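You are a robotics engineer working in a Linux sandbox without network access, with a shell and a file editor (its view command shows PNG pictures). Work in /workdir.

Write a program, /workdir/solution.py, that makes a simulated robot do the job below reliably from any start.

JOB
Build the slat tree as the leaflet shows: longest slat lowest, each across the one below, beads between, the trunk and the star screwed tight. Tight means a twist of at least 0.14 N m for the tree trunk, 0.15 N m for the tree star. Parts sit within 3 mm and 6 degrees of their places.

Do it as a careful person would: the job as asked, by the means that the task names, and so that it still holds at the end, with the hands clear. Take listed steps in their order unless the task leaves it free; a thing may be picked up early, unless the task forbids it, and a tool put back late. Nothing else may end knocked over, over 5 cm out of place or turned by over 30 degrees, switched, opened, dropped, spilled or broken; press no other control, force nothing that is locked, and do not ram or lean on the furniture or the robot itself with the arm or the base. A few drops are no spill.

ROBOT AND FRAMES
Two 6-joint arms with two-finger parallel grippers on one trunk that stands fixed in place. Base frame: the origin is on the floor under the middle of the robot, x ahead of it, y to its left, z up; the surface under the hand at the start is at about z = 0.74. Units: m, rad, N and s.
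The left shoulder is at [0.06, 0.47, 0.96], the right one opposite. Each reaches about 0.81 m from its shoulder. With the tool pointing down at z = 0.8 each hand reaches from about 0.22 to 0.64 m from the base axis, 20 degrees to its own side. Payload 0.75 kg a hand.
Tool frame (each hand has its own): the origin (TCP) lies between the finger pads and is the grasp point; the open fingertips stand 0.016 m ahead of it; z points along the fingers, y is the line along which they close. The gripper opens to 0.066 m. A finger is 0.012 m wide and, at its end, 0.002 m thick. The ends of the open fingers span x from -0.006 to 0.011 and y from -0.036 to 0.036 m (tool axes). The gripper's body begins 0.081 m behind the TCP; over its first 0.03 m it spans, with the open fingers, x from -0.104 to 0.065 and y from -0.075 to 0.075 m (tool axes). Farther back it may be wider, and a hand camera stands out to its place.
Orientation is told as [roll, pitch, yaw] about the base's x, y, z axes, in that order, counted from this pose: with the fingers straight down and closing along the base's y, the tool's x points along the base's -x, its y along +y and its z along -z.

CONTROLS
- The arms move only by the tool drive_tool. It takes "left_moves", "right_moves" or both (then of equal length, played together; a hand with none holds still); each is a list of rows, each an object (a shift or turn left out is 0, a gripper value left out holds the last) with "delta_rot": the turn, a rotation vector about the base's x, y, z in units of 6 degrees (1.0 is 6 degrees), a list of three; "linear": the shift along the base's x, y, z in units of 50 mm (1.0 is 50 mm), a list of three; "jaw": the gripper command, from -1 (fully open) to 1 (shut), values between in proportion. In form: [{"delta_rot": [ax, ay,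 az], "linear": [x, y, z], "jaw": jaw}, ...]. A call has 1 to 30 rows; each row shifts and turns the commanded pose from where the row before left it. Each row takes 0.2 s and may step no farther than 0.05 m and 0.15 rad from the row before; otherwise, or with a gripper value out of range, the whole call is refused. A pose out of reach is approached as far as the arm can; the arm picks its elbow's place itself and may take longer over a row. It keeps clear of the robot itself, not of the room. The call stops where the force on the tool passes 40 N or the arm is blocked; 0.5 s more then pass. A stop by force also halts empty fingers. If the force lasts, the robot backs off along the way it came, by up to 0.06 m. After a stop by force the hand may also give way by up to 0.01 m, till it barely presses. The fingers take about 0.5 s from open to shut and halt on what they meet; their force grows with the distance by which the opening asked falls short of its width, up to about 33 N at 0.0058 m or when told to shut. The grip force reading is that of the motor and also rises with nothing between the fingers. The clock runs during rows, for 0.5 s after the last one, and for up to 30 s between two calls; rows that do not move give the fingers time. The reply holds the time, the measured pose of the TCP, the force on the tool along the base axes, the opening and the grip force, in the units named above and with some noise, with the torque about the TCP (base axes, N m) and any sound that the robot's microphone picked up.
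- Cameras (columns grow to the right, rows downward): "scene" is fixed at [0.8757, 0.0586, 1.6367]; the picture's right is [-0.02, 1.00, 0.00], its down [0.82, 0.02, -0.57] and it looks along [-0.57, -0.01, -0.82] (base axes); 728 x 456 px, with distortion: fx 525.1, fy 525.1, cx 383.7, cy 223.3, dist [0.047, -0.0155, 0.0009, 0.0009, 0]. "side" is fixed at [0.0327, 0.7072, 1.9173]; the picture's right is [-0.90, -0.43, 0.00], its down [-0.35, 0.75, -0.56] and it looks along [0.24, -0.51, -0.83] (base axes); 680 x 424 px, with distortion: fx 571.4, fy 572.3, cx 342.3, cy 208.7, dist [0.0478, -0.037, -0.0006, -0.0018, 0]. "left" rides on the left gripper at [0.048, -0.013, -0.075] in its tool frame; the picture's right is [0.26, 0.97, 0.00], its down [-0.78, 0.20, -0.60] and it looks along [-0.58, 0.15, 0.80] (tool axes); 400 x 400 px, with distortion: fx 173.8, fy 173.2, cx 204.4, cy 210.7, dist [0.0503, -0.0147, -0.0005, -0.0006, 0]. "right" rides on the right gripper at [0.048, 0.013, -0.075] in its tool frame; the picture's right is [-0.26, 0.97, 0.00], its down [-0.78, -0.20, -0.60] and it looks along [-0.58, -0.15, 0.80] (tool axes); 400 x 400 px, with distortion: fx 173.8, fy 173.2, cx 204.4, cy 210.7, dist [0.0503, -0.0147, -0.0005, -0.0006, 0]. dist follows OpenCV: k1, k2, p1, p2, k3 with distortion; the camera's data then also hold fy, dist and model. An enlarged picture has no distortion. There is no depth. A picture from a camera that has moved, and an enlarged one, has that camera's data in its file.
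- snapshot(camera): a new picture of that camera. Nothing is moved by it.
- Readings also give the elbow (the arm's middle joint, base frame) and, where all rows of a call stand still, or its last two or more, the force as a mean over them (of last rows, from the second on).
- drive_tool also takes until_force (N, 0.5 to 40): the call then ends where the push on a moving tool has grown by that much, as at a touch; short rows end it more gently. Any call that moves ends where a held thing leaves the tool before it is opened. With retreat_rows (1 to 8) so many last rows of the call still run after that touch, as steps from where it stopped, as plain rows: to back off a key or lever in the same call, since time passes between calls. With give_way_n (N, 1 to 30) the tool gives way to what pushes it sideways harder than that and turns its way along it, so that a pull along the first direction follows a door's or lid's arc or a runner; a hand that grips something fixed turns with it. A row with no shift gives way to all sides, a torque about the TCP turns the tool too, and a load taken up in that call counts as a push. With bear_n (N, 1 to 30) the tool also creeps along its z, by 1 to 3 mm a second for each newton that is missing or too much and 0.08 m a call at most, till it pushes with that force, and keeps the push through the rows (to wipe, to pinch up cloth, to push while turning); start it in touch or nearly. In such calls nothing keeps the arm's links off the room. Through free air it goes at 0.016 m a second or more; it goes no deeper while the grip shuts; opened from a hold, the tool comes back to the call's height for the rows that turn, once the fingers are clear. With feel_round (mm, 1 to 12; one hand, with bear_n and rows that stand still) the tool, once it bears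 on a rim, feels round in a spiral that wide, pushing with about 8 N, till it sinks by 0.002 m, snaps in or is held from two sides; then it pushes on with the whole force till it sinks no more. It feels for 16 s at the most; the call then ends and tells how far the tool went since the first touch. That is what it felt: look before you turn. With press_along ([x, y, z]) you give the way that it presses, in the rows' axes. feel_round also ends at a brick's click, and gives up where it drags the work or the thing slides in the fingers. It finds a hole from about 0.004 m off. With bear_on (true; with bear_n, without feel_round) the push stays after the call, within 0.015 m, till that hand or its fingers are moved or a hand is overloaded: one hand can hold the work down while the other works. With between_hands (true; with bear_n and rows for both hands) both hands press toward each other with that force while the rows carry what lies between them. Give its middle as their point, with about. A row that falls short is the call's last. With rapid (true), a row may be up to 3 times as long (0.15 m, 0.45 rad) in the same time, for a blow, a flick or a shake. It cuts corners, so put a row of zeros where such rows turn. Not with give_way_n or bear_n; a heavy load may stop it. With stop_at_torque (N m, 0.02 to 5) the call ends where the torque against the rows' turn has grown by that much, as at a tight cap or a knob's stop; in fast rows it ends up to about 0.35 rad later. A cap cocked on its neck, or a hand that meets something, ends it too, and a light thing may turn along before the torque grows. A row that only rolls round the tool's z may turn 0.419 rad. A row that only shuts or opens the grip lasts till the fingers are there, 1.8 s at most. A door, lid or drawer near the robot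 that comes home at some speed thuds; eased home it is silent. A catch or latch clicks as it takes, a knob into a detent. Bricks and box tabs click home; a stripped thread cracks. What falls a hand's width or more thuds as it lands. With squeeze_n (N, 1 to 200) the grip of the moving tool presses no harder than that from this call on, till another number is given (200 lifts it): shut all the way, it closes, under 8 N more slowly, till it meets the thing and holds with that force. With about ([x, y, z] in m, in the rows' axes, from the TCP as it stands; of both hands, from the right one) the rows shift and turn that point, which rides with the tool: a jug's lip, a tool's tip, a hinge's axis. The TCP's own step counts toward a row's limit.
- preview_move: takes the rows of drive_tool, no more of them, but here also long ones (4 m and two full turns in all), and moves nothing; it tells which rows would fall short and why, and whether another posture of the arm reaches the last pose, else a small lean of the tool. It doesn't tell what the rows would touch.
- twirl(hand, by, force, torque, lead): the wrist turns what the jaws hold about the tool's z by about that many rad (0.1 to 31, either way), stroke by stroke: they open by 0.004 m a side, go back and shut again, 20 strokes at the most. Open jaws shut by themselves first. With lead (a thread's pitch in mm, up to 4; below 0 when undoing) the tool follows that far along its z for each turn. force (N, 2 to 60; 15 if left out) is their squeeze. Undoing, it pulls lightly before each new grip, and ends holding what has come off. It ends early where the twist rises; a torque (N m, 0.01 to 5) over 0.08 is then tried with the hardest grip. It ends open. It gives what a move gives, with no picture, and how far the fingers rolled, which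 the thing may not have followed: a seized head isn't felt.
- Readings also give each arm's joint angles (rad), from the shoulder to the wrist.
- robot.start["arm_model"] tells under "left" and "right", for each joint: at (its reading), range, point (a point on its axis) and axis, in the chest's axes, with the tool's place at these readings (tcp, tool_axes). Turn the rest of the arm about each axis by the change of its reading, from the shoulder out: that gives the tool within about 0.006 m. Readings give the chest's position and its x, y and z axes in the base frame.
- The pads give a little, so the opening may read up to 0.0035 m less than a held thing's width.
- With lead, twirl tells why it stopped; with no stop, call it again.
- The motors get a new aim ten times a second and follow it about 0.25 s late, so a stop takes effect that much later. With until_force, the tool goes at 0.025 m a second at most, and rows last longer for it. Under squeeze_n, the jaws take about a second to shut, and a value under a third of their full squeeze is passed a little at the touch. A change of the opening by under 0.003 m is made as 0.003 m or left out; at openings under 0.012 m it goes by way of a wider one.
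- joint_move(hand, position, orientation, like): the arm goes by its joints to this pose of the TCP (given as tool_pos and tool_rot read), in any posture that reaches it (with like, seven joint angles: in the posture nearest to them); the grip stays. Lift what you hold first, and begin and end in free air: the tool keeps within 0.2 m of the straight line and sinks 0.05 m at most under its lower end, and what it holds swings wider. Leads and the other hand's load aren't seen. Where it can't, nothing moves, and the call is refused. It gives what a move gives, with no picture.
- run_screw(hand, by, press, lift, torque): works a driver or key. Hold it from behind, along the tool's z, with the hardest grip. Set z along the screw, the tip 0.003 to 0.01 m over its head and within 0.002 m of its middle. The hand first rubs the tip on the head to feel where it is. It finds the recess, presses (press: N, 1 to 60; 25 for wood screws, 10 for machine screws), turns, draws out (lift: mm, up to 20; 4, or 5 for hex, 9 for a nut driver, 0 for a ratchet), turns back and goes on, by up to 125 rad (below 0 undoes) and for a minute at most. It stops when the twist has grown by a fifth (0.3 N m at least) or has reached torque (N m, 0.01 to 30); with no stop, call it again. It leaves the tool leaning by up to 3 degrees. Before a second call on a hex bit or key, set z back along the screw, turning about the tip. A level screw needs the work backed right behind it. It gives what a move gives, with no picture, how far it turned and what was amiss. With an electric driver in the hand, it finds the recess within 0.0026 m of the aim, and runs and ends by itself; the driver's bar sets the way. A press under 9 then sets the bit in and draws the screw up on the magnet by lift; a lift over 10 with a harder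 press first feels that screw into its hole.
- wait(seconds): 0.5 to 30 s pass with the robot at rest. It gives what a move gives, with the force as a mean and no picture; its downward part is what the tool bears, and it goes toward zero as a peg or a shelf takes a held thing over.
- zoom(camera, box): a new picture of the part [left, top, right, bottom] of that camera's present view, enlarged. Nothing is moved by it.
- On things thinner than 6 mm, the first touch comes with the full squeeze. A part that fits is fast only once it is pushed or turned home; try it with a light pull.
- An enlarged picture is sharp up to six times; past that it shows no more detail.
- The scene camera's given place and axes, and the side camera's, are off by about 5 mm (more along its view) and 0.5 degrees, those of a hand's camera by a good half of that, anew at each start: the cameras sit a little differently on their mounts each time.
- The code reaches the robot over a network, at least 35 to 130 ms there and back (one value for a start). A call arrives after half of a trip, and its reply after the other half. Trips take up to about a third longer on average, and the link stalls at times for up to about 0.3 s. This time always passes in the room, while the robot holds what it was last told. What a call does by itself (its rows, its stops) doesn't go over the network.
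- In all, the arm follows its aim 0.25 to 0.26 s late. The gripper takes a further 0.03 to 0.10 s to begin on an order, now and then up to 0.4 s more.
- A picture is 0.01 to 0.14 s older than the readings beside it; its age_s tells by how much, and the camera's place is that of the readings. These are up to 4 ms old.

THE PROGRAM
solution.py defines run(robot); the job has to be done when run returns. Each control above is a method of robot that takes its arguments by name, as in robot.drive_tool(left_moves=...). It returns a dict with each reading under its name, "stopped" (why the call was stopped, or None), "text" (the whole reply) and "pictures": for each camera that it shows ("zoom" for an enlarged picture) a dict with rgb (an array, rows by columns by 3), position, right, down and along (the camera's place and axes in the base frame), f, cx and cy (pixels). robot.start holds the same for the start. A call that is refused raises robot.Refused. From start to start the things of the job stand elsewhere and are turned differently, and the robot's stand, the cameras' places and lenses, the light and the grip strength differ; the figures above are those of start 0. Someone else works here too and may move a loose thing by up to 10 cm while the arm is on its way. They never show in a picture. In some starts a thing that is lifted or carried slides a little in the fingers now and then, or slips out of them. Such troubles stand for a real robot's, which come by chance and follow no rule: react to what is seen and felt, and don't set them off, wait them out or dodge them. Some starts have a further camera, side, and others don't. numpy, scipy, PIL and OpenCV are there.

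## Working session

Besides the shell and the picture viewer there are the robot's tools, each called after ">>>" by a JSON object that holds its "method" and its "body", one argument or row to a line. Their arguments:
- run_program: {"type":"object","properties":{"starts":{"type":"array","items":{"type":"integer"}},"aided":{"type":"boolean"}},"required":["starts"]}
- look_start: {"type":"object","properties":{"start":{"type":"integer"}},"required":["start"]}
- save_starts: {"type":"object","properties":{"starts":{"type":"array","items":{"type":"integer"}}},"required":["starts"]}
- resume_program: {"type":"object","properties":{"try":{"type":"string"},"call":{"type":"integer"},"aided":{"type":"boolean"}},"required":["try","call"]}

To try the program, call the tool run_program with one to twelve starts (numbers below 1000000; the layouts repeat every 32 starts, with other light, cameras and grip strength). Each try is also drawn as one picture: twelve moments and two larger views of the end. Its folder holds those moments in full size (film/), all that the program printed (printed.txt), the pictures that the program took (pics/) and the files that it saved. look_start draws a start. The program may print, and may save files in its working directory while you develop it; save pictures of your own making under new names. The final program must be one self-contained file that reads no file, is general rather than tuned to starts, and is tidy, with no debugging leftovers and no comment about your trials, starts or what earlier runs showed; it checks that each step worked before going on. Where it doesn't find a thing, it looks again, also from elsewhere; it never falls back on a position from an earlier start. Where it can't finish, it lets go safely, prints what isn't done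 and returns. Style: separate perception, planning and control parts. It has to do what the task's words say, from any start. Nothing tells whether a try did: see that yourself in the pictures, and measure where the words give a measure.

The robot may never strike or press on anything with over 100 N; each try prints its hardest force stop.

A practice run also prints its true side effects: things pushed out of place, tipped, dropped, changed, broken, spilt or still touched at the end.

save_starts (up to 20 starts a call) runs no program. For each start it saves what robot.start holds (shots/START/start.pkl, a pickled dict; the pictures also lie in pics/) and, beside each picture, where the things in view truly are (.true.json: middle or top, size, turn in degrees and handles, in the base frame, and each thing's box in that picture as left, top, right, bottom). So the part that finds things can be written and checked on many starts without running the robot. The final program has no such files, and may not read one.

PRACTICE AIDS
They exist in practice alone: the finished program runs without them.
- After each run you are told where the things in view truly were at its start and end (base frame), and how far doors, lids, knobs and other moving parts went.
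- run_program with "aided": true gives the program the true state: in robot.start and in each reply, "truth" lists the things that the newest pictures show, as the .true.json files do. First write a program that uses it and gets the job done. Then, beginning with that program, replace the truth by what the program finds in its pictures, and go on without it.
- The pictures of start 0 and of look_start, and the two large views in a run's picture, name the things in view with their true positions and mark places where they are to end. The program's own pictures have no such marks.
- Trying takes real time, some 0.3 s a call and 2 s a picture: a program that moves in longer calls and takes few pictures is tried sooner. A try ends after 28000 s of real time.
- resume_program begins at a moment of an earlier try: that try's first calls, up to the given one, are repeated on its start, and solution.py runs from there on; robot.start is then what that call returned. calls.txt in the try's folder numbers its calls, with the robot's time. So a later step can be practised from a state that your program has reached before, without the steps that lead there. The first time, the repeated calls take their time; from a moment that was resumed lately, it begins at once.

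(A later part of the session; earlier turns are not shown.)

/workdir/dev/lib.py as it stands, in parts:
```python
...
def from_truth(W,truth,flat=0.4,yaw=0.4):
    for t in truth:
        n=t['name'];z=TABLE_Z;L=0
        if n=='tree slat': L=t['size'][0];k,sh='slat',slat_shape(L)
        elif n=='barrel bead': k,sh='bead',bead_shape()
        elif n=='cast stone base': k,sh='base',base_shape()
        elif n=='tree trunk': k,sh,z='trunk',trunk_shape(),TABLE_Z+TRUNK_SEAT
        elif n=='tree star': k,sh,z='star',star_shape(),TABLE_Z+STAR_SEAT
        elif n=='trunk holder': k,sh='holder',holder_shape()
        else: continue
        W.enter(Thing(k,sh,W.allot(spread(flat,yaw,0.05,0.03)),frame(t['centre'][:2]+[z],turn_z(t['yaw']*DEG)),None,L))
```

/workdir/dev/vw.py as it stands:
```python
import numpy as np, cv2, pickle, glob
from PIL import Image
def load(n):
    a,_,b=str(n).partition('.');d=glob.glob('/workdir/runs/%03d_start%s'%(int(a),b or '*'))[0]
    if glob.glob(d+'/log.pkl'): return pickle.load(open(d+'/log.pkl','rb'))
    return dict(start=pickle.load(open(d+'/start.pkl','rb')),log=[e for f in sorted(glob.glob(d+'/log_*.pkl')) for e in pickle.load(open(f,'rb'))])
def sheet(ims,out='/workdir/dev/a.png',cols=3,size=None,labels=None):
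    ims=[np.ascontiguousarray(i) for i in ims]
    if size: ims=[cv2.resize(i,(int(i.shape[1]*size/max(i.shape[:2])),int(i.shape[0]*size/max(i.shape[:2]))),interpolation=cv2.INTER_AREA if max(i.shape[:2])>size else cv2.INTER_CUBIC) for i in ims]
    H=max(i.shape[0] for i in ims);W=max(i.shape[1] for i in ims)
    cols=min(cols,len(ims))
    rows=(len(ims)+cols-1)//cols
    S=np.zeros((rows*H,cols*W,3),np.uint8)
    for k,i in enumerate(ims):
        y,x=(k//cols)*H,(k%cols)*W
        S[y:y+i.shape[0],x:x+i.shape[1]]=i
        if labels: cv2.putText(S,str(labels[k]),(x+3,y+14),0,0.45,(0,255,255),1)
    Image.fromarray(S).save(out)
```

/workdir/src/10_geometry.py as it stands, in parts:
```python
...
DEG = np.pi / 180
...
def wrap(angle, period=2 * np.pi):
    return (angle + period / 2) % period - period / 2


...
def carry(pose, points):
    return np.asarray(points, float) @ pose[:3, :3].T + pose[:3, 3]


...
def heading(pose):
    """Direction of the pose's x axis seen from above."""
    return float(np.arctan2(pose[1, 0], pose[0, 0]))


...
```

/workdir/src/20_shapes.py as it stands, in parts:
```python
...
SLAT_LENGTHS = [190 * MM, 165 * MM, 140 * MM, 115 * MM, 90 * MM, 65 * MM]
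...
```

View /workdir/dev/a.png

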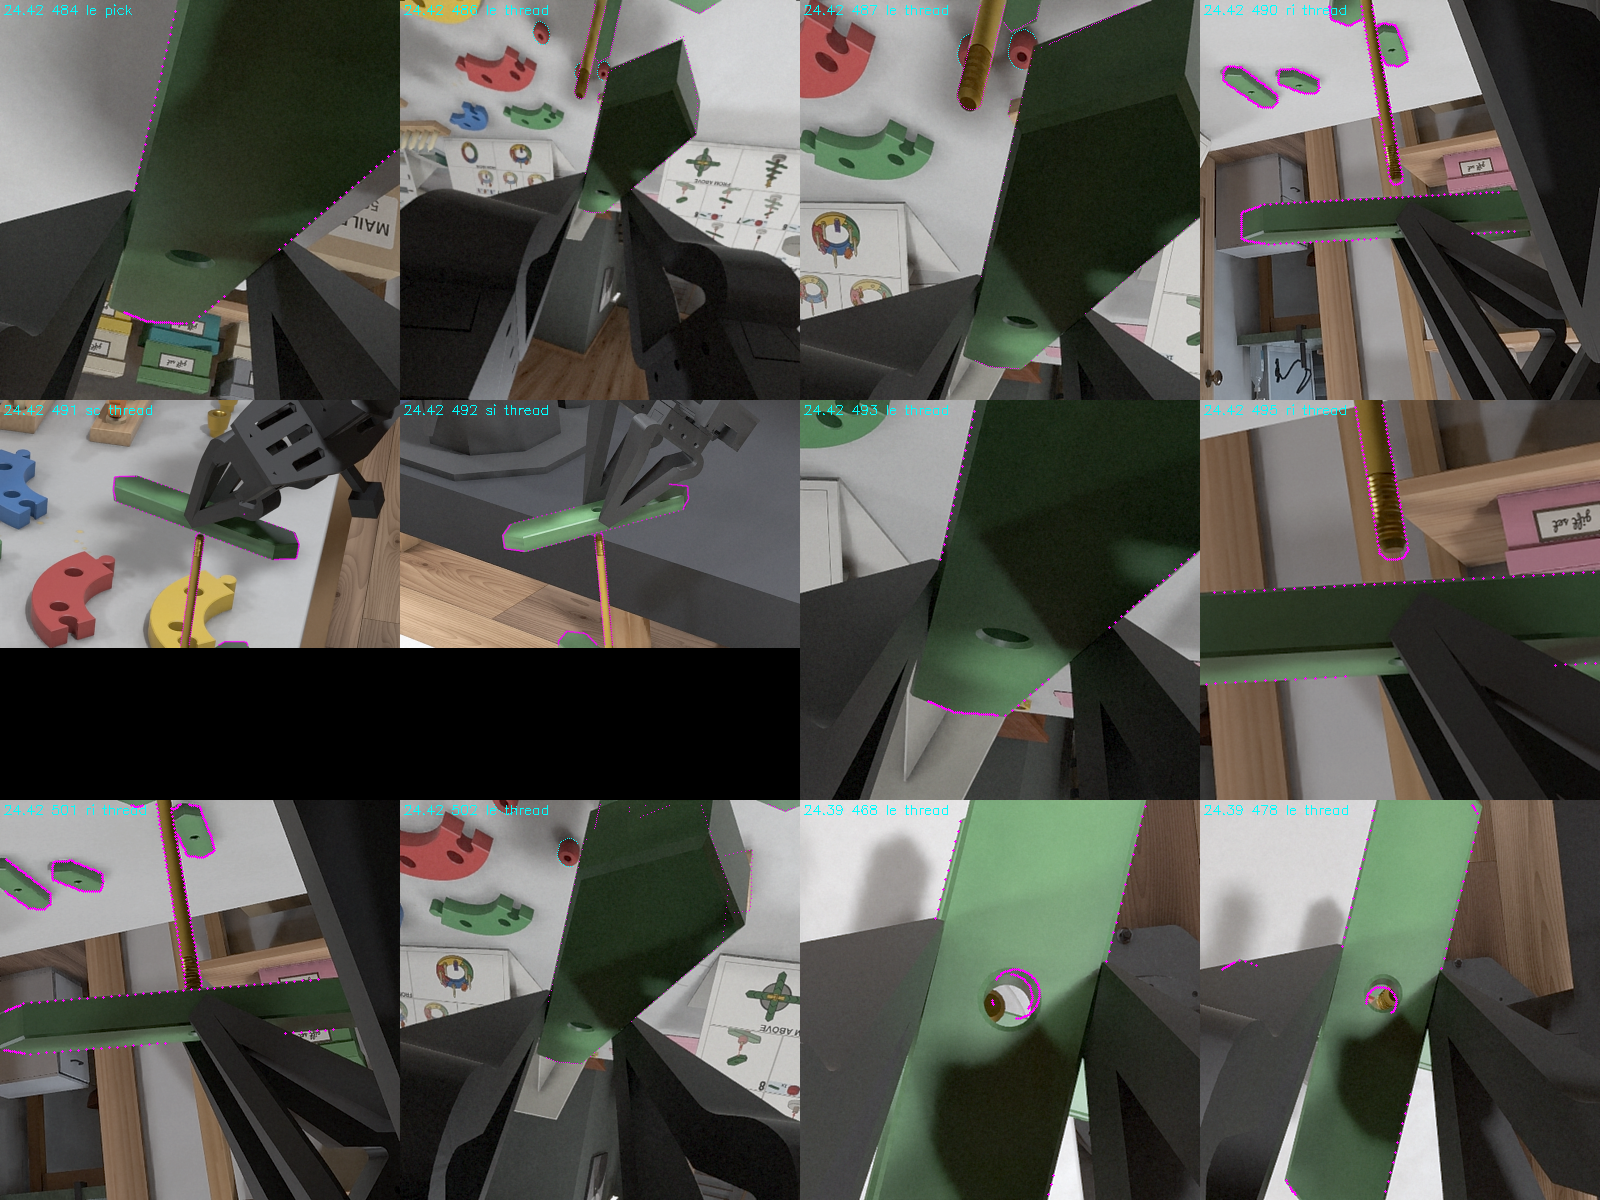

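```bash
cd /workdir/dev; cat > yw.py <<'E'
"""True (and estimated) headings of threaded slats over time, when they change."""
from lib import *
for run in sys.argv[1:]:
    D=load(run);last={};out=[]
    for e in D['log']:
        if e['kind']!='pic' or not e['truth']: continue
        for t in e['truth']:
            if t['name']=='tree slat' and .79<t['centre'][2]<.94 and abs(t['centre'][2]-(.805+.0257*SLAT_LENGTHS.index(min(SLAT_LENGTHS,key=lambda L:abs(L-t['size'][0])))))<.003 or t['name']=='cast stone base' and e['n']>250:
                L=round(t['size'][0]*1000);y=t['yaw']%180
                est=[heading(p)/DEG%180 for k,l,p in e.get('things',[]) if k=='slat' and abs(l-L/1000)<.003]
                if L not in last or abs(wrap(y-last[L],180))>1.4:
                    out.append('%d %s %d:%d(%s)'%(e['n'],e['tag'][:6],L,y,'%.1f'%est[0] if est else ''));last[L]=y
    print(run,'; '.join(out))
E
python yw.py 24.37 24.43 24.42 24.39; cd ..; f(){ awk -v a=$2 -v b=$3 '$1+0>=a && $1+0<=b' runs/024_start$1/trace.txt | cut -c1-130 | grep -v "press "; echo; }; f 37 738 760; f 43 28 60
```

```text
24.37 254 regrip 94:125(); 325 add_la 190:154(154.0); 414 add_la 165:65(64.4); 501 add_la 140:155(154.5); 540 add_la 140:161(160.7); 580 add_la 115:66(65.0); 659 add_la 90:155(155.9); 738 add_la 65:68(67.1); 755 square 140:156(155.3); 755 square 115:61(61.4); 755 square 90:151(151.4); 755 square 65:64(64.6); 807 regrip 140:154(153.8); 807 regrip 65:62(62.4); 815 regrip 65:64(63.2); 823 regrip 140:156(155.4); 845 regrip 94:127(); 845 regrip 190:156(155.6); 853 regrip 165:67(66.5); 853 regrip 115:63(62.8); 853 regrip 90:153(152.6); 853 regrip 65:66(65.6); 871 locate 190:152(); 871 locate 165:62(); 871 locate 140:153(); 871 locate 115:58(); 871 locate 90:147(); 871 locate 65:60()
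24.43 251 look_a 94:61(); 314 add_la 190:145(145.4); 415 add_la 165:55(54.8); 529 add_la 140:147(145.7); 612 add_la 115:58(58.0); 689 add_la 90:141(141.4); 703 square 90:147(148.0); 816 add_la 65:58(57.2); 869 regrip 94:55(); 869 regrip 190:141(141.5); 869 regrip 165:50(50.3); 869 regrip 140:141(141.6); 869 regrip 115:52(52.9); 869 regrip 90:142(142.8); 869 regrip 65:53(51.8); 877 regrip 94:51(); 877 regrip 190:137(136.8); 877 regrip 165:46(45.6); 877 regrip 140:136(136.8); 877 regrip 115:48(48.1); 877 regrip 90:138(138.1); 877 regrip 65:48(47.3); 885 regrip 94:47(); 885 regrip 190:133(133.0); 885 regrip 165:42(41.8); 885 regrip 140:133(132.9); 885 regrip 115:44(44.2); 885 regrip 90:134(134.1); 885 regrip 65:44(43.6); 893 regrip 94:45(); 893 regrip 190:131(130.8); 893 regrip 165:40(39.7); 893 regrip 140:130(130.7); 893 regrip 115:42(42.0); 893 regrip 90:132(132.0); 893 regrip 65:42(41.5); 901 regrip 190:129(129.5); 901 regrip 165:38(38.4); 901 regrip 115:40(40.7); 909 regrip 94:40(); 909 regrip 190:126(125.9); 909 regrip 165:35(34.7); 909 regrip 140:126(125.7); 909 regrip 115:37(37.0); 909 regrip 90:127(127.0); 909 regrip 65:37(36.7); 917 regrip 94:35(); 917 regrip 190:120(120.5); 917 regrip 165:29(29.4); 917 regrip 140:120(120.3); 917 regrip 115:31(31.6); 917 regrip 90:122(121.6); 917 regrip 65:31(31.4); 933 regrip 94:150(); 933 regrip 190:56(121.1); 933 regrip 165:145(30.0); 933 regrip 140:55(120.9); 933 regrip 115:146(32.3); 933 regrip 90:56(122.2); 933 regrip 65:144(32.0); 949 regrip 94:160(); 949 regrip 190:64(121.0); 949 regrip 165:153(29.9); 949 regrip 140:64(120.9); 949 regrip 115:155(32.2); 949 regrip 90:64(122.1); 949 regrip 65:152(31.9); 965 regrip 94:162(); 965 regrip 190:66(120.8); 965 regrip 165:155(29.7); 965 regrip 140:66(120.6); 981 regrip 94:165(); 981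 regrip 115:158(32.1); 981 regrip 90:66(122.0); 981 regrip 65:154(31.9); 997 regrip 94:167(); 997 regrip 190:69(107.8); 997 regrip 165:157(16.7); 997 regrip 140:68(107.7); 1014 regrip 94:171(); 1014 regrip 190:71(110.0); 1014 regrip 165:159(18.8); 1014 regrip 140:70(109.8); 1014 regrip 115:161(21.1); 1014 regrip 90:68(111.0); 1014 regrip 65:156(163.5); 1030 locate 94:7(); 1030 locate 190:85(); 1030 locate 165:174(); 1030 locate 140:85(); 1030 locate 115:175(); 1030 locate 90:83(); 1030 locate 65:170()
24.42 255 regrip 94:98(); 340 add_la 190:154(154.3); 424 add_la 165:64(64.1); 468 add_la 190:156(155.6); 532 add_la 140:155(155.7); 783 add_la 115:67(67.3); 863 add_la 90:156(156.7); 939 add_la 65:68(68.3); 994 regrip 94:93(); 994 regrip 190:152(152.5); 994 regrip 165:61(61.0); 994 regrip 140:151(151.4); 994 regrip 115:63(63.5); 994 regrip 90:151(152.0); 994 regrip 65:63(64.6); 1009 regrip 94:96(); 1009 regrip 190:154(155.0); 1009 regrip 165:63(63.6); 1009 regrip 140:153(153.8); 1009 regrip 115:65(66.0); 1009 regrip 90:154(154.4); 1009 regrip 65:65(67.1); 1017 regrip 190:156(156.5); 1017 regrip 165:65(65.1); 1017 regrip 140:155(155.4); 1017 regrip 115:67(67.5); 1017 regrip 90:156(156.0); 1025 regrip 94:99(); 1025 regrip 65:68(69.6); 1032 regrip 190:158(158.8); 1032 regrip 165:67(67.4); 1032 regrip 140:157(157.6); 1032 regrip 115:69(69.8); 1032 regrip 90:158(158.2); 1032 regrip 65:70(70.9); 1040 regrip 94:102(); 1040 regrip 190:160(160.9); 1040 regrip 165:69(69.4); 1040 regrip 140:159(159.7); 1040 regrip 115:71(71.9); 1040 regrip 90:160(160.3); 1040 regrip 65:74(73.0); 1056 locate 190:157(); 1056 locate 165:66(); 1056 locate 140:156(); 1056 locate 115:68(); 1056 locate 90:156(); 1056 locate 65:69()
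24.39 225 add_la 190:157(157.3); 255 thread 94:64(); 313 add_la 165:68(67.8); 400 add_la 140:157(157.8); 506 add_la 115:68(67.9); 589 add_la 90:158(157.6); 753 add_la 65:76(75.4); 767 square 65:71(69.6); 820 regrip 94:57(); 820 regrip 190:150(150.2); 820 regrip 165:60(60.1); 820 regrip 140:149(149.4); 820 regrip 115:60(60.2); 820 regrip 90:150(150.4); 820 regrip 65:63(63.4); 859 regrip 165:62(61.3); 866 regrip 190:152(151.5); 882 locate 190:150(); 882 locate 165:60(); 882 locate 90:148(); 882 locate 65:60()
 738  1224   . riz 0.2mm 0.0deg sl7 sl9 sl9 be8 be7 tr9 0.2s
 739  1224   . le 0.4mm 0.1deg sl9 sl9 sl9 tr9 0.4s
 739  1224  square 10
 739  1224  check_slats
 740  1224   . riz 0.2mm 0.0deg ho9 ba9 sl7 SL5 sl9 sl9 sl9 sl9 be8 be9 be6 tr9 0.8s
 740  1224     again SL5(3)
 741  1224   . scz 0.2mm 0.0deg ba9 sl9 sl9 sl9 sl9 sl9 be8 be8 tr8 0.6s
 742  1224   . siz 0.1mm 0.0deg ba7 sl9 sl9 sl9 sl9 tr6 0.5s
 742  1224   measure_slats [-0.3 -5.9 -0.5 -0.4 -0.1]
 742  1224  square 4
 746  1237   . ri 0.4mm 0.2deg ba9 sl9 sl9 sl7 sl9 sl9 sl9 st9 tr8 0.3s
 748  1242   . ri 0.2mm 0.1deg ba8 sl7 SL3 sl9 sl9 sl6 sl9 be8 st8 TR5 0.8s
 748  1242     again SL4(-1)
 748  1242     again TR5(4) sl6(12) SL4(-3) sl9(102) sl9(55) sl6(15) sl9(32) be7(12)
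 752  1250   holds (True, 0.0227)
 755  1255   . riz 0.1mm 0.1deg ba8 sl9 sl9 sl7 sl9 sl9 sl9 st9 tr8 0.6s
 756  1255   . lez 0.3mm 0.1deg ho9 ba8 sl8 sl7 sl9 sl8 sl9 sl8 be9 be8 BE5 be9 st9 tr9 0.6s
 756  1255     again be6(6)
 756  1255   measure_slats [-0.1 -0.8  3.2  3.3  2.7]
 756  1255  set_star
 756  1255   pick G(right star lean0 off0 c0.00)
 759  1264    . ri 0.5mm 0.1deg ho9 ba9 sl9 sl9 st9 tr8 0.2s

  28    54   = holder(3,4) base(3,4) slat140(3,4) bead(3,4) bead(3,4) bead(3,4) bead(3,3) bead(3,3) star(3,4) trunk(3,4) slat165(3
  28    54  place_base
  29    58   pick G(right base lean0 off0 c0.00)
  32    64    . ri 1.3mm 0.2deg ba9 sl9 be9 sl9 sl9 sl8 0.2s
  33    64    . riz 0.8mm 0.1deg ba7 0.1s
  35    66    . ri 0.5mm 0.0deg ba9 be9 sl9 sl9 sl9 0.2s
  39    72    holds (True, 0.007)
  41    74    . ri 0.4mm 0.0deg ho9 ba9 SL5 be9 sl9? sl9? 0.4s
  42    74    . riz 0.0mm 0.0deg  0.1s
  42    74    = ('gap 7.0', 'in hand', '[ 0.1 -0.  -0.5]', '[-0.  -1.2 -0. ]')
  42    74   set_down right
  44    77    . ri 0.2mm 0.1deg ba9 sl8 be9 sl9? sl9 sl9? sl9 0.2s
  52    89    . ri 1.4mm 0.1deg ba9 sl9 be9 be9 sl9? sl9 sl9 sl8 0.2s
  52    89  set_trunk
  53    91   pick G(right trunk lean15 off0 c0.13)
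  56    95    . ri 0.9mm 0.1deg ho9 st9 tr9 sl9 sl9 sl9 sl9 0.2s
  57    95    . riz 1.8mm 0.0deg ho9 tr9 0.1s
  59    99    . ri 0.4mm 0.0deg ho9 st9 tr9 sl9 sl9 0.2s
```

```bash
cd /workdir; f(){ awk -v a=$2 -v b=$3 '$1+0>=a && $1+0<=b' runs/024_start$1/trace.txt | cut -c1-150 ; echo; }; f 43 834 1035 | grep -v "again\|regrip\|holds" | cut -c1-110
```

```text
 835  1292    . ri 0.5mm 0.1deg ba7 st9 tr9 sl9 sl9 sl9 sl9 sl9 sl9 0.3s
 836  1292    . riz 0.4mm 0.1deg ba7 st8 tr8 sl9 sl9 sl7 sl8 sl9 0.3s
 839  1297    . lez 0.5mm 0.2deg st7 tr9 sl8 0.1s
 840  1297    . scz 0.1mm 0.0deg be9 be7 st8 tr9 sl9 sl8 sl8 sl9 0.2s
 841  1297    . siz 0.1mm 0.0deg be9 be9 st8 tr9 sl9 sl9 sl8 SL4 SL5 sl7 0.7s
 842  1297    . riz 0.4mm 0.2deg st9 SL2 sl9 SL4 sl9 sl9 0.7s
 844  1301    . lez 0.2mm 0.0deg st7 tr9 sl8 sl9 0.1s
 845  1302    line_up (True, '[ 0.   0.1 -4.7]')
 846  1304    press right [-0.  -0.  -8.7] lag [0.2 0.2 0.4] z 946.4
 847  1305    press right [-0. -0. -3.] lag [0.5 0.3 0.5] z 943.3
 848  1305    . lez 0.3mm 0.1deg be9 st7 sl8 sl9 0.2s
 849  1305    . riz 0.3mm 0.0deg st7 sl9 sl9 SL3 sl8 sl9 0.4s
 849  1305    enter (True, '[ 0.1 -0.2 -7.2]')
 850  1308    press right [-0. -0. -3.] lag [ 0.8 -0.1 -2.3] z 943.4
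 851  1309    press right [-0. -0. -3.] lag [ 0.7 -0.2 -5.3] z 943.3
 852  1310    press right [-0. -0. -3.] lag [ 0.7 -0.2 -8.2] z 943.3
 852  1310   hold_down left base -1.42 0.977
 855  1316    . le 0.9mm 0.1deg ho9 ba9 st8 tr7 sl9 sl9 sl9 sl9 sl9 sl6 0.3s
 856  1316    . lez 0.0mm 0.0deg BA5 TR2 sl9 0.2s
 860  1325    press left [ -0.5   3.6 -12. ] lag [ -2.7   5.7 -11.7] z 781.3
 861  1327    press left [ -0.5   3.6 -12. ] lag [ -6.3  11.6 -23.2] z 780.8
 862  1327    . le 0.6mm 0.2deg ho9 ba8 be9 be9 be9 tr9 sl9 sl8 sl9 sl9 0.2s
 863  1327    . lez 0.0mm 0.0deg ba8 TR3 0.1s
 865  1338   roll 4.89 False 0.03 q6 2.50
 866  1339   stroke (False, 0.0, 'q6 2.51', 'z 178.4')
 866  1339  screw_star
 868  1344    roll -3.14 False -0.05 q6 -0.63
 869  1344    . ri 0.5mm 0.1deg ho9 ba9 st8 sl9 sl9 sl9 sl9 sl9 0.3s
 872  1348   press right [  0.   0. -10.] lag [  0.1   1.  -10. ] z 988.2
 873  1355   roll 3.04 False 0.03 q6 2.40
 874  1356   stroke (False, 0.02, 'q6 2.40', 'z 177.9')
 876  1361    roll -3.14 False -0.03 q6 -0.74
 877  1361    . ri 0.6mm 0.1deg ho9 ba9 st8 sl9 sl9 sl9 sl9 sl9 sl9 0.3s
 880  1366   press right [  0.   0. -10.] lag [  0.   -0.1 -10.1] z 987.8
 881  1372   roll 3.14 False 0.05 q6 2.40
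 882  1374   stroke (False, -0.02, 'q6 2.40', 'z 177.9')
 884  1378    roll -3.14 False 0.03 q6 -0.74
 885  1378    . ri 0.5mm 0.1deg ho9 ba9 st8 sl9 sl9 sl9 sl9 sl9 sl9 0.3s
 888  1383   press right [  0.   0. -10.] lag [ -0.1   0.1 -10. ] z 987.0
 889  1390   roll 3.14 False 0.08 q6 2.40
 890  1391   stroke (False, 0.02, 'q6 2.40', 'z 177.2')
 892  1396    roll -3.14 False 0.01 q6 -0.74
 893  1396    . ri 0.4mm 0.1deg ho9 ba9 st8 sl9 sl9 sl9 sl9 sl9 sl9 0.3s
 896  1400   press right [  0.   0. -10.] lag [ 0.3  0.9 -9.8] z 986.8
 897  1407   roll 3.14 False 0.09 q6 2.40
 898  1408   stroke (False, 0.04, 'q6 2.40', 'z 176.8')
 900  1413    roll -3.14 False 0.0 q6 -0.74
 901  1413    . ri 0.5mm 0.1deg ho9 ba9 st8 sl9 sl9 sl9 sl9 sl9 sl9 0.4s
 904  1418   press right [  0.   0. -10.] lag [-0.3  0.  -9.9] z 986.1
 905  1425   roll 3.14 False 0.05 q6 2.40
 906  1426   stroke (False, 0.05, 'q6 2.40', 'z 176.0')
 908  1431    roll -3.14 False -0.02 q6 -0.73
 909  1431    . ri 0.4mm 0.1deg ho9 ba9 st8 sl9 sl9 sl9 sl9 sl9 sl9 0.4s
 912  1436   press right [  0.   0. -10.] lag [ -0.1  -0.1 -10.1] z 985.2
 913  1442   roll 3.14 False 0.01 q6 2.40
 914  1444   stroke (False, 0.07, 'q6 2.40', 'z 175.5')
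 916  1448    roll -3.14 False -0.01 q6 -0.74
 917  1448    . ri 0.3mm 0.1deg ho9 ba9 st9 sl9 sl9 sl9 sl9 sl9 sl9 0.3s
 920  1454   press right [  0.   0. -10.] lag [  0.4   0.5 -10. ] z 985.6
 921  1461   roll 3.15 False 0.16 q6 2.38
 922  1462   roll 0.04 False 0.17 q6 2.42
 923  1463   roll 0.04 False 0.18 q6 2.47
 924  1464   roll 0.04 False 0.16 q6 2.50
 925  1465   roll 0.04 False 0.21 q6 2.54
 926  1466   roll 0.04 False 0.18 q6 2.58
 927  1467   roll 0.04 False 0.16 q6 2.62
 928  1468   roll 0.04 False 0.18 q6 2.66
 929  1469   roll 0.04 False 0.14 q6 2.70
 930  1471   stroke (False, 0.05, 'q6 2.72', 'z 175.2')
 932  1475    roll -3.14 False 0.01 q6 -0.41
 933  1475    . ri 0.6mm 0.1deg ho9 BA4 st8 SL0 SL0 SL0 SL2 SL0 SL1 0.6s
 936  1482   press right [  0.   0. -10.] lag [ -0.1   0.1 -10. ] z 984.3
 937  1489   roll 2.83 False 0.16 q6 2.39
 938  1490   roll 0.04 False 0.17 q6 2.43
 939  1491   roll 0.04 False 0.13 q6 2.46
 940  1492   roll 0.04 False 0.18 q6 2.50
 941  1493   roll 0.04 False 0.17 q6 2.55
 942  1494   roll 0.04 False 0.18 q6 2.59
 943  1495   roll 0.04 False 0.18 q6 2.62
 944  1496   roll 0.04 False 0.17 q6 2.66
 945  1497   roll 0.04 False 0.19 q6 2.70
 946  1498   stroke (False, 0.02, 'q6 2.72', 'z 174.4')
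 948  1503    roll -3.14 False -0.03 q6 -0.41
 949  1503    . ri 0.4mm 0.1deg ho9 BA3 st8 SL0 SL0 SL0 SL1 SL0 SL0 0.4s
 952  1509   press right [  0.   0. -10.] lag [  0.1   0.2 -10.1] z 983.5
 953  1516   roll 2.82 False 0.16 q6 2.38
 954  1517   roll 0.04 False 0.17 q6 2.42
 955  1518   roll 0.04 False 0.15 q6 2.47
 956  1519   roll 0.04 False 0.18 q6 2.50
 957  1520   roll 0.04 False 0.18 q6 2.55
 958  1521   roll 0.04 False 0.16 q6 2.58
 959  1522   roll 0.04 False 0.2 q6 2.62
 960  1523   roll 0.04 False 0.18 q6 2.66
 961  1524   roll 0.04 False 0.17 q6 2.70
 962  1525   stroke (False, 0.07, 'q6 2.71', 'z 174.0')
 964  1530    roll -3.14 False -0.04 q6 -0.41
 965  1530    . ri 0.4mm 0.1deg ho9 BA2 st8 SL0 SL0 SL0 SL0 SL0 0.5s
 968  1536   press right [  0.   0. -10.] lag [-0.1 -0.1 -9.9] z 983.9
 969  1544   roll 2.82 False 0.16 q6 2.38
 970  1545   roll 0.04 False 0.19 q6 2.42
 971  1546   roll 0.04 False 0.18 q6 2.46
 972  1547   roll 0.04 False 0.18 q6 2.50
 973  1548   roll 0.04 False 0.16 q6 2.54
 974  1549   roll 0.04 False 0.19 q6 2.58
 975  1550   roll 0.04 False 0.18 q6 2.61
 976  1551   roll 0.04 False 0.16 q6 2.65
 977  1552   roll 0.04 False 0.18 q6 2.70
 978  1553   stroke (False, 0.01, 'q6 2.72', 'z 173.8')
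 980  1557    roll -3.14 False -0.02 q6 -0.41
 981  1557    . ri 0.4mm 0.0deg ho9 BA2 st8 SL0 SL0 SL0 SL0 SL0 0.4s
 984  1564   press right [  0.   0. -10.] lag [ -0.1   0.1 -10. ] z 983.6
 985  1572   roll 2.82 False 0.17 q6 2.38
 986  1572   roll 0.04 False 0.15 q6 2.43
 987  1573   roll 0.04 False 0.16 q6 2.47
 988  1574   roll 0.04 False 0.14 q6 2.50
 989  1576   roll 0.04 False 0.21 q6 2.54
 990  1576   roll 0.04 False 0.2 q6 2.58
 991  1577   roll 0.04 False 0.18 q6 2.62
 992  1578   roll 0.04 False 0.21 q6 2.66
 993  1579   roll 0.04 False 0.15 q6 2.70
 994  1581   stroke (False, 0.03, 'q6 2.72', 'z 173.7')
 996  1585    roll -3.14 False -0.01 q6 -0.41
 997  1585    . lez 0.6mm 0.1deg sl9 SL0 0.3s
 998  1585    . ri 1.0mm 0.1deg ho9 BA1 st8 SL0 SL0 SL0 SL0 SL0 SL0 0.4s
1001  1592   press right [  0.   0. -10.] lag [-0.   0.  -9.9] z 983.4
1002  1600   roll 2.82 False 0.2 q6 2.37
1003  1602   roll 0.04 False 0.19 q6 2.42
1004  1602   roll 0.04 False 0.22 q6 2.45
1005  1603   roll 0.04 False 0.15 q6 2.50
1006  1604   roll 0.04 False 0.22 q6 2.53
1007  1605   roll 0.04 False 0.17 q6 2.57
1008  1606   roll 0.04 False 0.19 q6 2.61
1009  1607   roll 0.04 False 0.19 q6 2.65
1010  1608   roll 0.04 False 0.17 q6 2.69
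1011  1610   stroke (False, 0.03, 'q6 2.71', 'z 173.3')
1013  1614    roll -3.14 False -0.03 q6 -0.41
1014  1614    . lez 0.2mm 0.0deg sl9 sl7 0.1s
1015  1614    . ri 0.7mm 0.1deg ho9 BA1 st8 SL0 SL0 SL5 SL0 SL0 SL0 0.5s
1018  1621   press right [  0.   0. -10.] lag [ -0.2  -0.1 -10. ] z 983.1
1019  1631   roll 2.82 False 0.24 q6 2.37
1020  1632   roll 0.04 False 0.19 q6 2.42
1021  1633   roll 0.04 False 0.25 q6 2.45
1022  1635   stroke (True, 0.0, 'q6 2.47', 'z 173.3')
1022  1635  check_tree
1029  1659   locate_tree
1031  1659    . scz 0.0mm 0.0deg ho9 BA5 BE5 st9 TR1 SL0 SL0 sl6 SL1 SL0 SL0 0.7s
1031  1659   check_slats 0.0873
1032  1659    . lez 0.0mm 0.0deg  0.2s
1033  1659    . riz 0.5mm 0.3deg ba7 be7 be6 be8 st9 TR2 sl8 sl8 sl7 SL0 sl9 sl9 0.8s
1034  1659    . scz 0.1mm 0.0deg ho9 ba9 be9 st9 TR4 sl9 sl9 sl8 SL5 sl9 sl8 0.9s
1035  1659    . siz 0.4mm 0.0deg ba9 be9 st9 TR3 sl9 sl8 SL4 sl9 sl9 sl9 0.9s
1035  1659    measure_slats [1.2 0.3 0.1 1.6 4.8]
1035  1659  clear_hands
```

View /workdir/runs/024_start43/film.png

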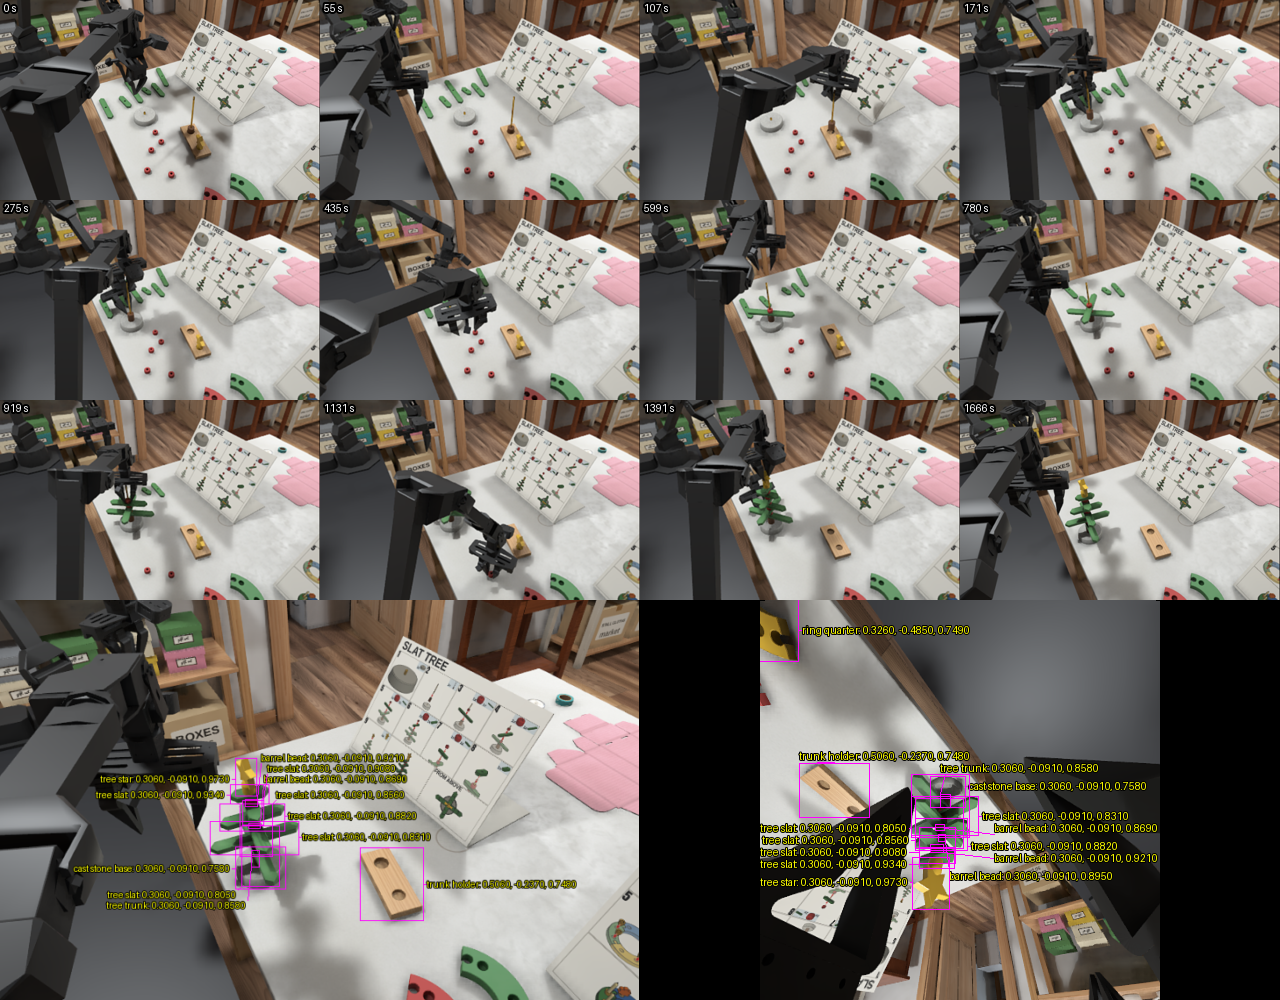

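```bash
cd /workdir/dev; cat > hb.py <<'E'
from lib import *
np.set_printoptions(precision=1)
for run in sys.argv[1:]:
    D=load(run);n0=[e['n'] for e in D['log'] if e['tag']=='hold_down'];n0=[n for a,n in zip([0]+n0,n0) if n-a>30][-1];last=None;print(run)
    for e in D['log']:
        if e['n']<n0: continue
        if e['kind']=='move': last=e['r']
        elif e['truth'] and 'tools' in e and e['cam']=='right' or e['tag']=='hold_down' and e['kind']=='pic' and 'tools' in e:
            T={t['name']:t for t in e['truth']};b=T.get('cast stone base');s=T.get('tree star')
            if b: print(e['n'],e['tag'],np.array(b['centre'])*1000,b['yaw'],b['tilt'],'star',s and (np.array(s['centre'])*1000,s['yaw']),'L tip',(carry(e['tools'][0][0],(.008,0,.016))-b['centre'])*1000,'F',last['left_contact_force'],last['right_contact_force'])
E
python hb.py 24.43 24.42 24.37
```

```text
24.43
855 hold_down [331. -39. 758.] -120.0 0 star (array([331., -39., 977.]), 15.0) L tip [-7.3 92.6 38.5] F [2.3, -0.6, 3.1] [4.4, 8.3, 4.8]
856 hold_down [331. -39. 758.] -120.0 0 star (array([331., -39., 977.]), 15.0) L tip [-7.3 92.8 38.5] F [2.3, -0.6, 3.1] [4.4, 8.3, 4.8]
862 hold_down [331. -39. 758.] -120.0 0 star (array([331., -39., 977.]), 15.0) L tip [ 7.2 31.9  8.6] F [-2.1, 2.5, 18.0] [2.7, 5.4, 2.2]
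863 hold_down [331. -39. 758.] -120.0 0 star (array([331., -39., 977.]), 15.0) L tip [ 7.2 31.9  8.6] F [-2.1, 2.5, 18.0] [2.7, 5.4, 2.2]
869 regrip [330. -43. 758.] -125.0 0 star (array([330., -43., 977.]), 95.0) L tip [ 9.9 35.3  7.9] F [0.5, 0.0, 16.4] [7.7, 13.7, 2.2]
877 regrip [330. -47. 758.] -129.0 0 star (array([330., -46., 976.]), -79.0) L tip [10.3 39.1  7.9] F [-0.1, 0.6, 16.9] [7.0, 12.2, 2.0]
885 regrip [329. -50. 758.] -133.0 0 star (array([329., -50., 976.]), 101.0) L tip [11.6 42.2  7.9] F [0.8, -0.6, 14.6] [5.8, 10.3, 0.8]
893 regrip [328. -51. 758.] -135.0 0 star (array([328., -51., 975.]), -79.0) L tip [12.7 43.3  7.9] F [0.6, 0.5, 16.1] [4.2, 6.9, -1.3]
901 regrip [325. -58. 758.] -136.0 0 star (array([325., -58., 975.]), 101.0) L tip [ 11.3  60.9 -11.8] F [-0.8, 1.4, 2.7] [3.9, 6.4, -1.0]
909 regrip [323. -62. 758.] -140.0 0 star (array([323., -62., 974.]), -79.0) L tip [ 12.2  65.5 -14.3] F [-0.7, 1.0, 2.2] [3.9, 6.3, -0.6]
917 regrip [322. -67. 758.] -145.0 0 star (array([322., -67., 974.]), 101.0) L tip [ 12.7  70.7 -15.7] F [0.2, 0.1, 2.4] [3.4, 5.8, -1.6]
933 regrip [320. -73. 758.] 150.0 0 star (array([320., -73., 973.]), -97.0) L tip [ 14.1  77.1 -16.7] F [0.1, 0.5, 0.4] [5.0, 8.3, 0.2]
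949 regrip [317. -77. 758.] -20.0 0 star (array([317., -77., 973.]), 83.0) L tip [ 16.7  81.1 -17. ] F [0.1, 1.3, 0.5] [6.7, 10.7, 1.6]
965 regrip [315. -82. 758.] 162.0 0 star (array([315., -82., 973.]), -97.0) L tip [ 18.6  86.1 -17. ] F [0.5, 0.1, 1.2] [5.2, 7.7, 0.3]
981 regrip [313. -86. 758.] -15.0 0 star (array([313., -86., 973.]), 83.0) L tip [ 20.6  90.  -17. ] F [-0.5, 0.1, 0.8] [5.7, 11.0, 0.9]
998 regrip [311. -88. 758.] 167.0 0 star (array([311., -88., 973.]), -97.0) L tip [ 22.4  90.2 -16.7] F [-0.3, -0.2, 0.6] [2.5, 5.8, -0.3]
1015 regrip [310. -90. 758.] -9.0 0 star (array([310., -90., 973.]), 83.0) L tip [ 23.8  91.8 -16.9] F [-0.4, -0.6, 0.7] [5.9, 9.2, 0.1]
1033 check_slats [306. -91. 758.] -173.0 0 star (array([306., -91., 973.]), -83.0) L tip [-91.  368.9 262.5] F [0.8, -1.2, -0.9] [3.1, 6.8, 3.1]
24.42
980 hold_down [350. -89. 759.] 98.0 0 star (array([350., -90., 977.]), -180.0) L tip [-25.   87.1  37.5] F [2.3, -0.7, 2.7] [4.0, 5.3, 6.4]
981 hold_down [350. -89. 759.] 98.0 0 star (array([350., -90., 977.]), -180.0) L tip [-25.2  87.2  37.3] F [2.3, -0.7, 2.7] [4.0, 5.3, 6.4]
987 hold_down [350. -90. 758.] 98.0 0 star (array([350., -90., 977.]), -180.0) L tip [-6.3 32.5  8.3] F [-0.9, 0.5, 17.2] [2.7, 4.1, 4.3]
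988 hold_down [350. -90. 758.] 98.0 0 star (array([350., -90., 977.]), -180.0) L tip [-6.3 32.6  8.3] F [-0.9, 0.5, 17.2] [2.7, 4.1, 4.3]
994 regrip [349. -93. 758.] 93.0 0 star (array([350., -93., 977.]), -92.0) L tip [-3.9 35.5  7.3] F [-0.1, -0.3, 14.2] [-3.5, -4.1, -1.6]
1002 regrip [350. -93. 758.] 94.0 0 star (array([350., -93., 976.]), 93.0) L tip [-4.5 35.7  7.2] F [-1.0, 1.2, 13.0] [-3.5, -4.7, -0.5]
1009 regrip [352. -93. 758.] 96.0 0 star (array([352., -93., 976.]), -87.0) L tip [-6.2 35.9  7.3] F [-0.4, -0.2, 15.5] [-2.7, -3.3, 0.3]
1017 regrip [354. -92. 758.] 97.0 0 star (array([354., -92., 975.]), 92.0) L tip [-8.2 35.3  7.3] F [0.6, -0.5, 13.9] [-7.3, -7.7, -3.5]
1025 regrip [355. -92. 758.] 99.0 0 star (array([355., -92., 975.]), -87.0) L tip [-9.1 35.3  7.3] F [-0.1, 0.6, 13.7] [-5.9, -8.2, -3.5]
1032 regrip [356. -92. 758.] 100.0 0 star (array([356., -92., 974.]), 92.0) L tip [-10.   35.3   7.3] F [0.1, 0.7, 15.6] [-4.3, -7.0, -2.4]
1040 regrip [358. -92. 758.] 102.0 0 star (array([358., -92., 974.]), -87.0) L tip [-12.   35.4   7.3] F [-0.6, -1.1, 14.6] [-3.8, -4.3, -0.3]
1059 check_slats [359. -91. 758.] 102.0 0 star (array([359., -91., 973.]), 155.0) L tip [-189.5  297.9  260. ] F [1.5, -2.2, -2.9] [3.8, 5.7, 3.0]
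24.37
793 hold_down [333. -85. 759.] 126.0 0 star (array([333., -85., 977.]), 16.0) L tip [-19.8  85.2  36.9] F [0.3, -2.1, 2.7] [1.5, 3.3, 9.5]
794 hold_down [333. -85. 758.] 126.0 0 star (array([333., -85., 977.]), 16.0) L tip [-20.   85.3  37.6] F [0.3, -2.1, 2.7] [1.5, 3.3, 9.5]
800 hold_down [333. -85. 758.] 126.0 0 star (array([333., -85., 977.]), 16.0) L tip [-3.8 29.2  8.1] F [-1.1, 2.3, 15.9] [0.6, 1.9, 6.4]
801 hold_down [333. -85. 758.] 126.0 0 star (array([333., -85., 977.]), 16.0) L tip [-3.8 29.1  8.1] F [-1.1, 2.3, 15.9] [0.6, 1.9, 6.4]
807 regrip [333. -87. 758.] 124.0 0 star (array([333., -87., 977.]), 92.0) L tip [-2.1 31.7  7.7] F [-0.5, 0.6, 14.3] [-5.3, -7.6, -3.5]
815 regrip [334. -86. 758.] 125.0 0 star (array([334., -86., 976.]), -83.0) L tip [-2.4 30.6  7.6] F [-0.5, 0.2, 17.0] [-4.5, -7.6, -3.6]
823 regrip [335. -86. 758.] 126.0 0 star (array([335., -86., 976.]), 97.0) L tip [-3.  30.7  7.7] F [0.1, -0.2, 15.2] [0.8, 0.4, 2.5]
831 regrip [335. -86. 758.] 126.0 0 star (array([335., -86., 975.]), -82.0) L tip [-2.8 30.9  7.7] F [-1.4, 0.2, 15.9] [-3.3, -4.0, -0.8]
838 regrip [335. -86. 758.] 126.0 0 star (array([335., -85., 975.]), 98.0) L tip [-2.7 30.8  7.8] F [0.0, 0.1, 15.8] [-1.1, -1.6, 0.7]
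845 regrip [336. -85. 758.] 127.0 0 star (array([336., -85., 974.]), -82.0) L tip [-3.7 29.9  7.8] F [0.7, -0.8, 13.8] [-1.7, -2.8, -0.6]
853 regrip [336. -85. 758.] 127.0 0 star (array([336., -85., 974.]), 98.0) L tip [-3.6 30.   7.8] F [-0.4, -0.1, 15.6] [0.8, 1.0, 2.2]
873 check_slats [336. -84. 758.] 126.0 0 star (array([336., -84., 973.]), -15.0) L tip [ 19.7 536.5 252.2] F [3.1, -0.7, -0.8] [3.5, 5.3, 2.8]
```

```bash
cd /workdir; for d in runs/024_start3[79] runs/024_start4[024] runs/022_start3[2568] runs/022_start41; do echo $d $(awk '/set_star/{p=1} p' $d/trace.txt | grep "roll\|stroke" | grep -v "roll -" | awk '{ if ($3=="roll") printf "%s:%s%s ", $4,$6,($5=="True"?"T":""); else printf "| " }'); grep -A0 "^ *[0-9]* *[0-9]* *= 0\.[0-9]*$" $d/trace.txt | tr '\n' ' '; echo; done
```

```text
runs/024_start37 4.96:0.02 | 3.04:0.04 | 3.14:0.07 | 3.13:0.07 | 3.14:0.05 | 3.15:0.04 | 3.14:0.07 | 3.14:-0.07T 0.04:0.19 0.04:0.25 |
 277   488    = 0.25333333333333335 
runs/024_start39 4.92:-0.01 | 3.05:0.05 | 3.14:0.02 | 3.15:0.02 | 3.13:0.02 | 3.15:0.01 | 3.14:0.04 | 3.15:0.0T 0.04:0.18 0.04:0.29 |
 179   327    = 0.4000000000000001 
runs/024_start40 4.96:0.0 | 3.05:0.02 | 3.14:0.05 | 3.15:0.04 | 3.14:0.0 | 3.15:0.03 | 3.14:0.04 | 3.15:-0.08T 0.04:0.19 0.04:0.26 |
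 197   357    = 0.42 
runs/024_start42 4.76:0.03 | 3.06:0.09 | 3.14:0.03 | 3.15:0.04 | 3.14:0.03 | 3.14:0.07 | 3.15:0.03 | 3.13:-0.01T 0.04:0.26 |
 294   557    = 0.20333333333333337 
runs/024_start44 4.95:0.01 | 3.04:0.06 | 3.14:0.04 | 3.15:0.05 | 3.14:0.05 | 3.15:0.07 | 3.14:0.0 | 3.14:-0.19T 0.04:0.19 0.04:0.27 |
 195   330    = 0.4033333333333333 
runs/022_start32 5.00:0.04 | 3.05:0.01 | 3.15:0.06 | 3.14:0.05 | 3.15:0.03 | 3.13:0.03 | 3.16:0.06 | 3.13:-0.05T 0.04:0.19 0.04:0.33 |
 205   369    = 0.2333333333333333 
runs/022_start35 4.82:0.02 | 3.06:0.05 | 3.14:0.04 | 3.15:0.04 | 3.14:0.08 | 3.15:0.03 | 3.13:0.06 | 3.15:-0.01T 0.04:0.18 0.04:0.29 |
 232   394    = 0.3133333333333333 
runs/022_start36 4.90:0.09 | 3.04:0.02 | 3.14:-0.01 | 3.15:0.0 | 3.14:0.0 | 3.14:0.0 | 3.14:0.01 | 3.14:-0.12T 0.04:0.2 0.04:0.23 0.04:0.25 |
 182   336    = 0.2966666666666667 
runs/022_start38 4.97:0.04 | 3.03:0.07 | 3.15:0.03 | 3.14:0.08 | 3.14:0.03 | 3.14:0.09 | 3.15:0.08 | 3.13:-0.05T 0.04:0.18 0.04:0.32 |
 301   477    = 0.4266666666666667 
runs/022_start41 4.91:0.04 | 3.06:0.02 | 3.14:0.02 | 3.15:0.03 | 3.13:0.03 | 3.14:0.07 | 3.14:0.05 | 3.15:-0.13T 0.04:0.21 0.04:0.19 0.04:0.23 0.04:0.28 |
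 320   550    = 0.36000000000000004 
```

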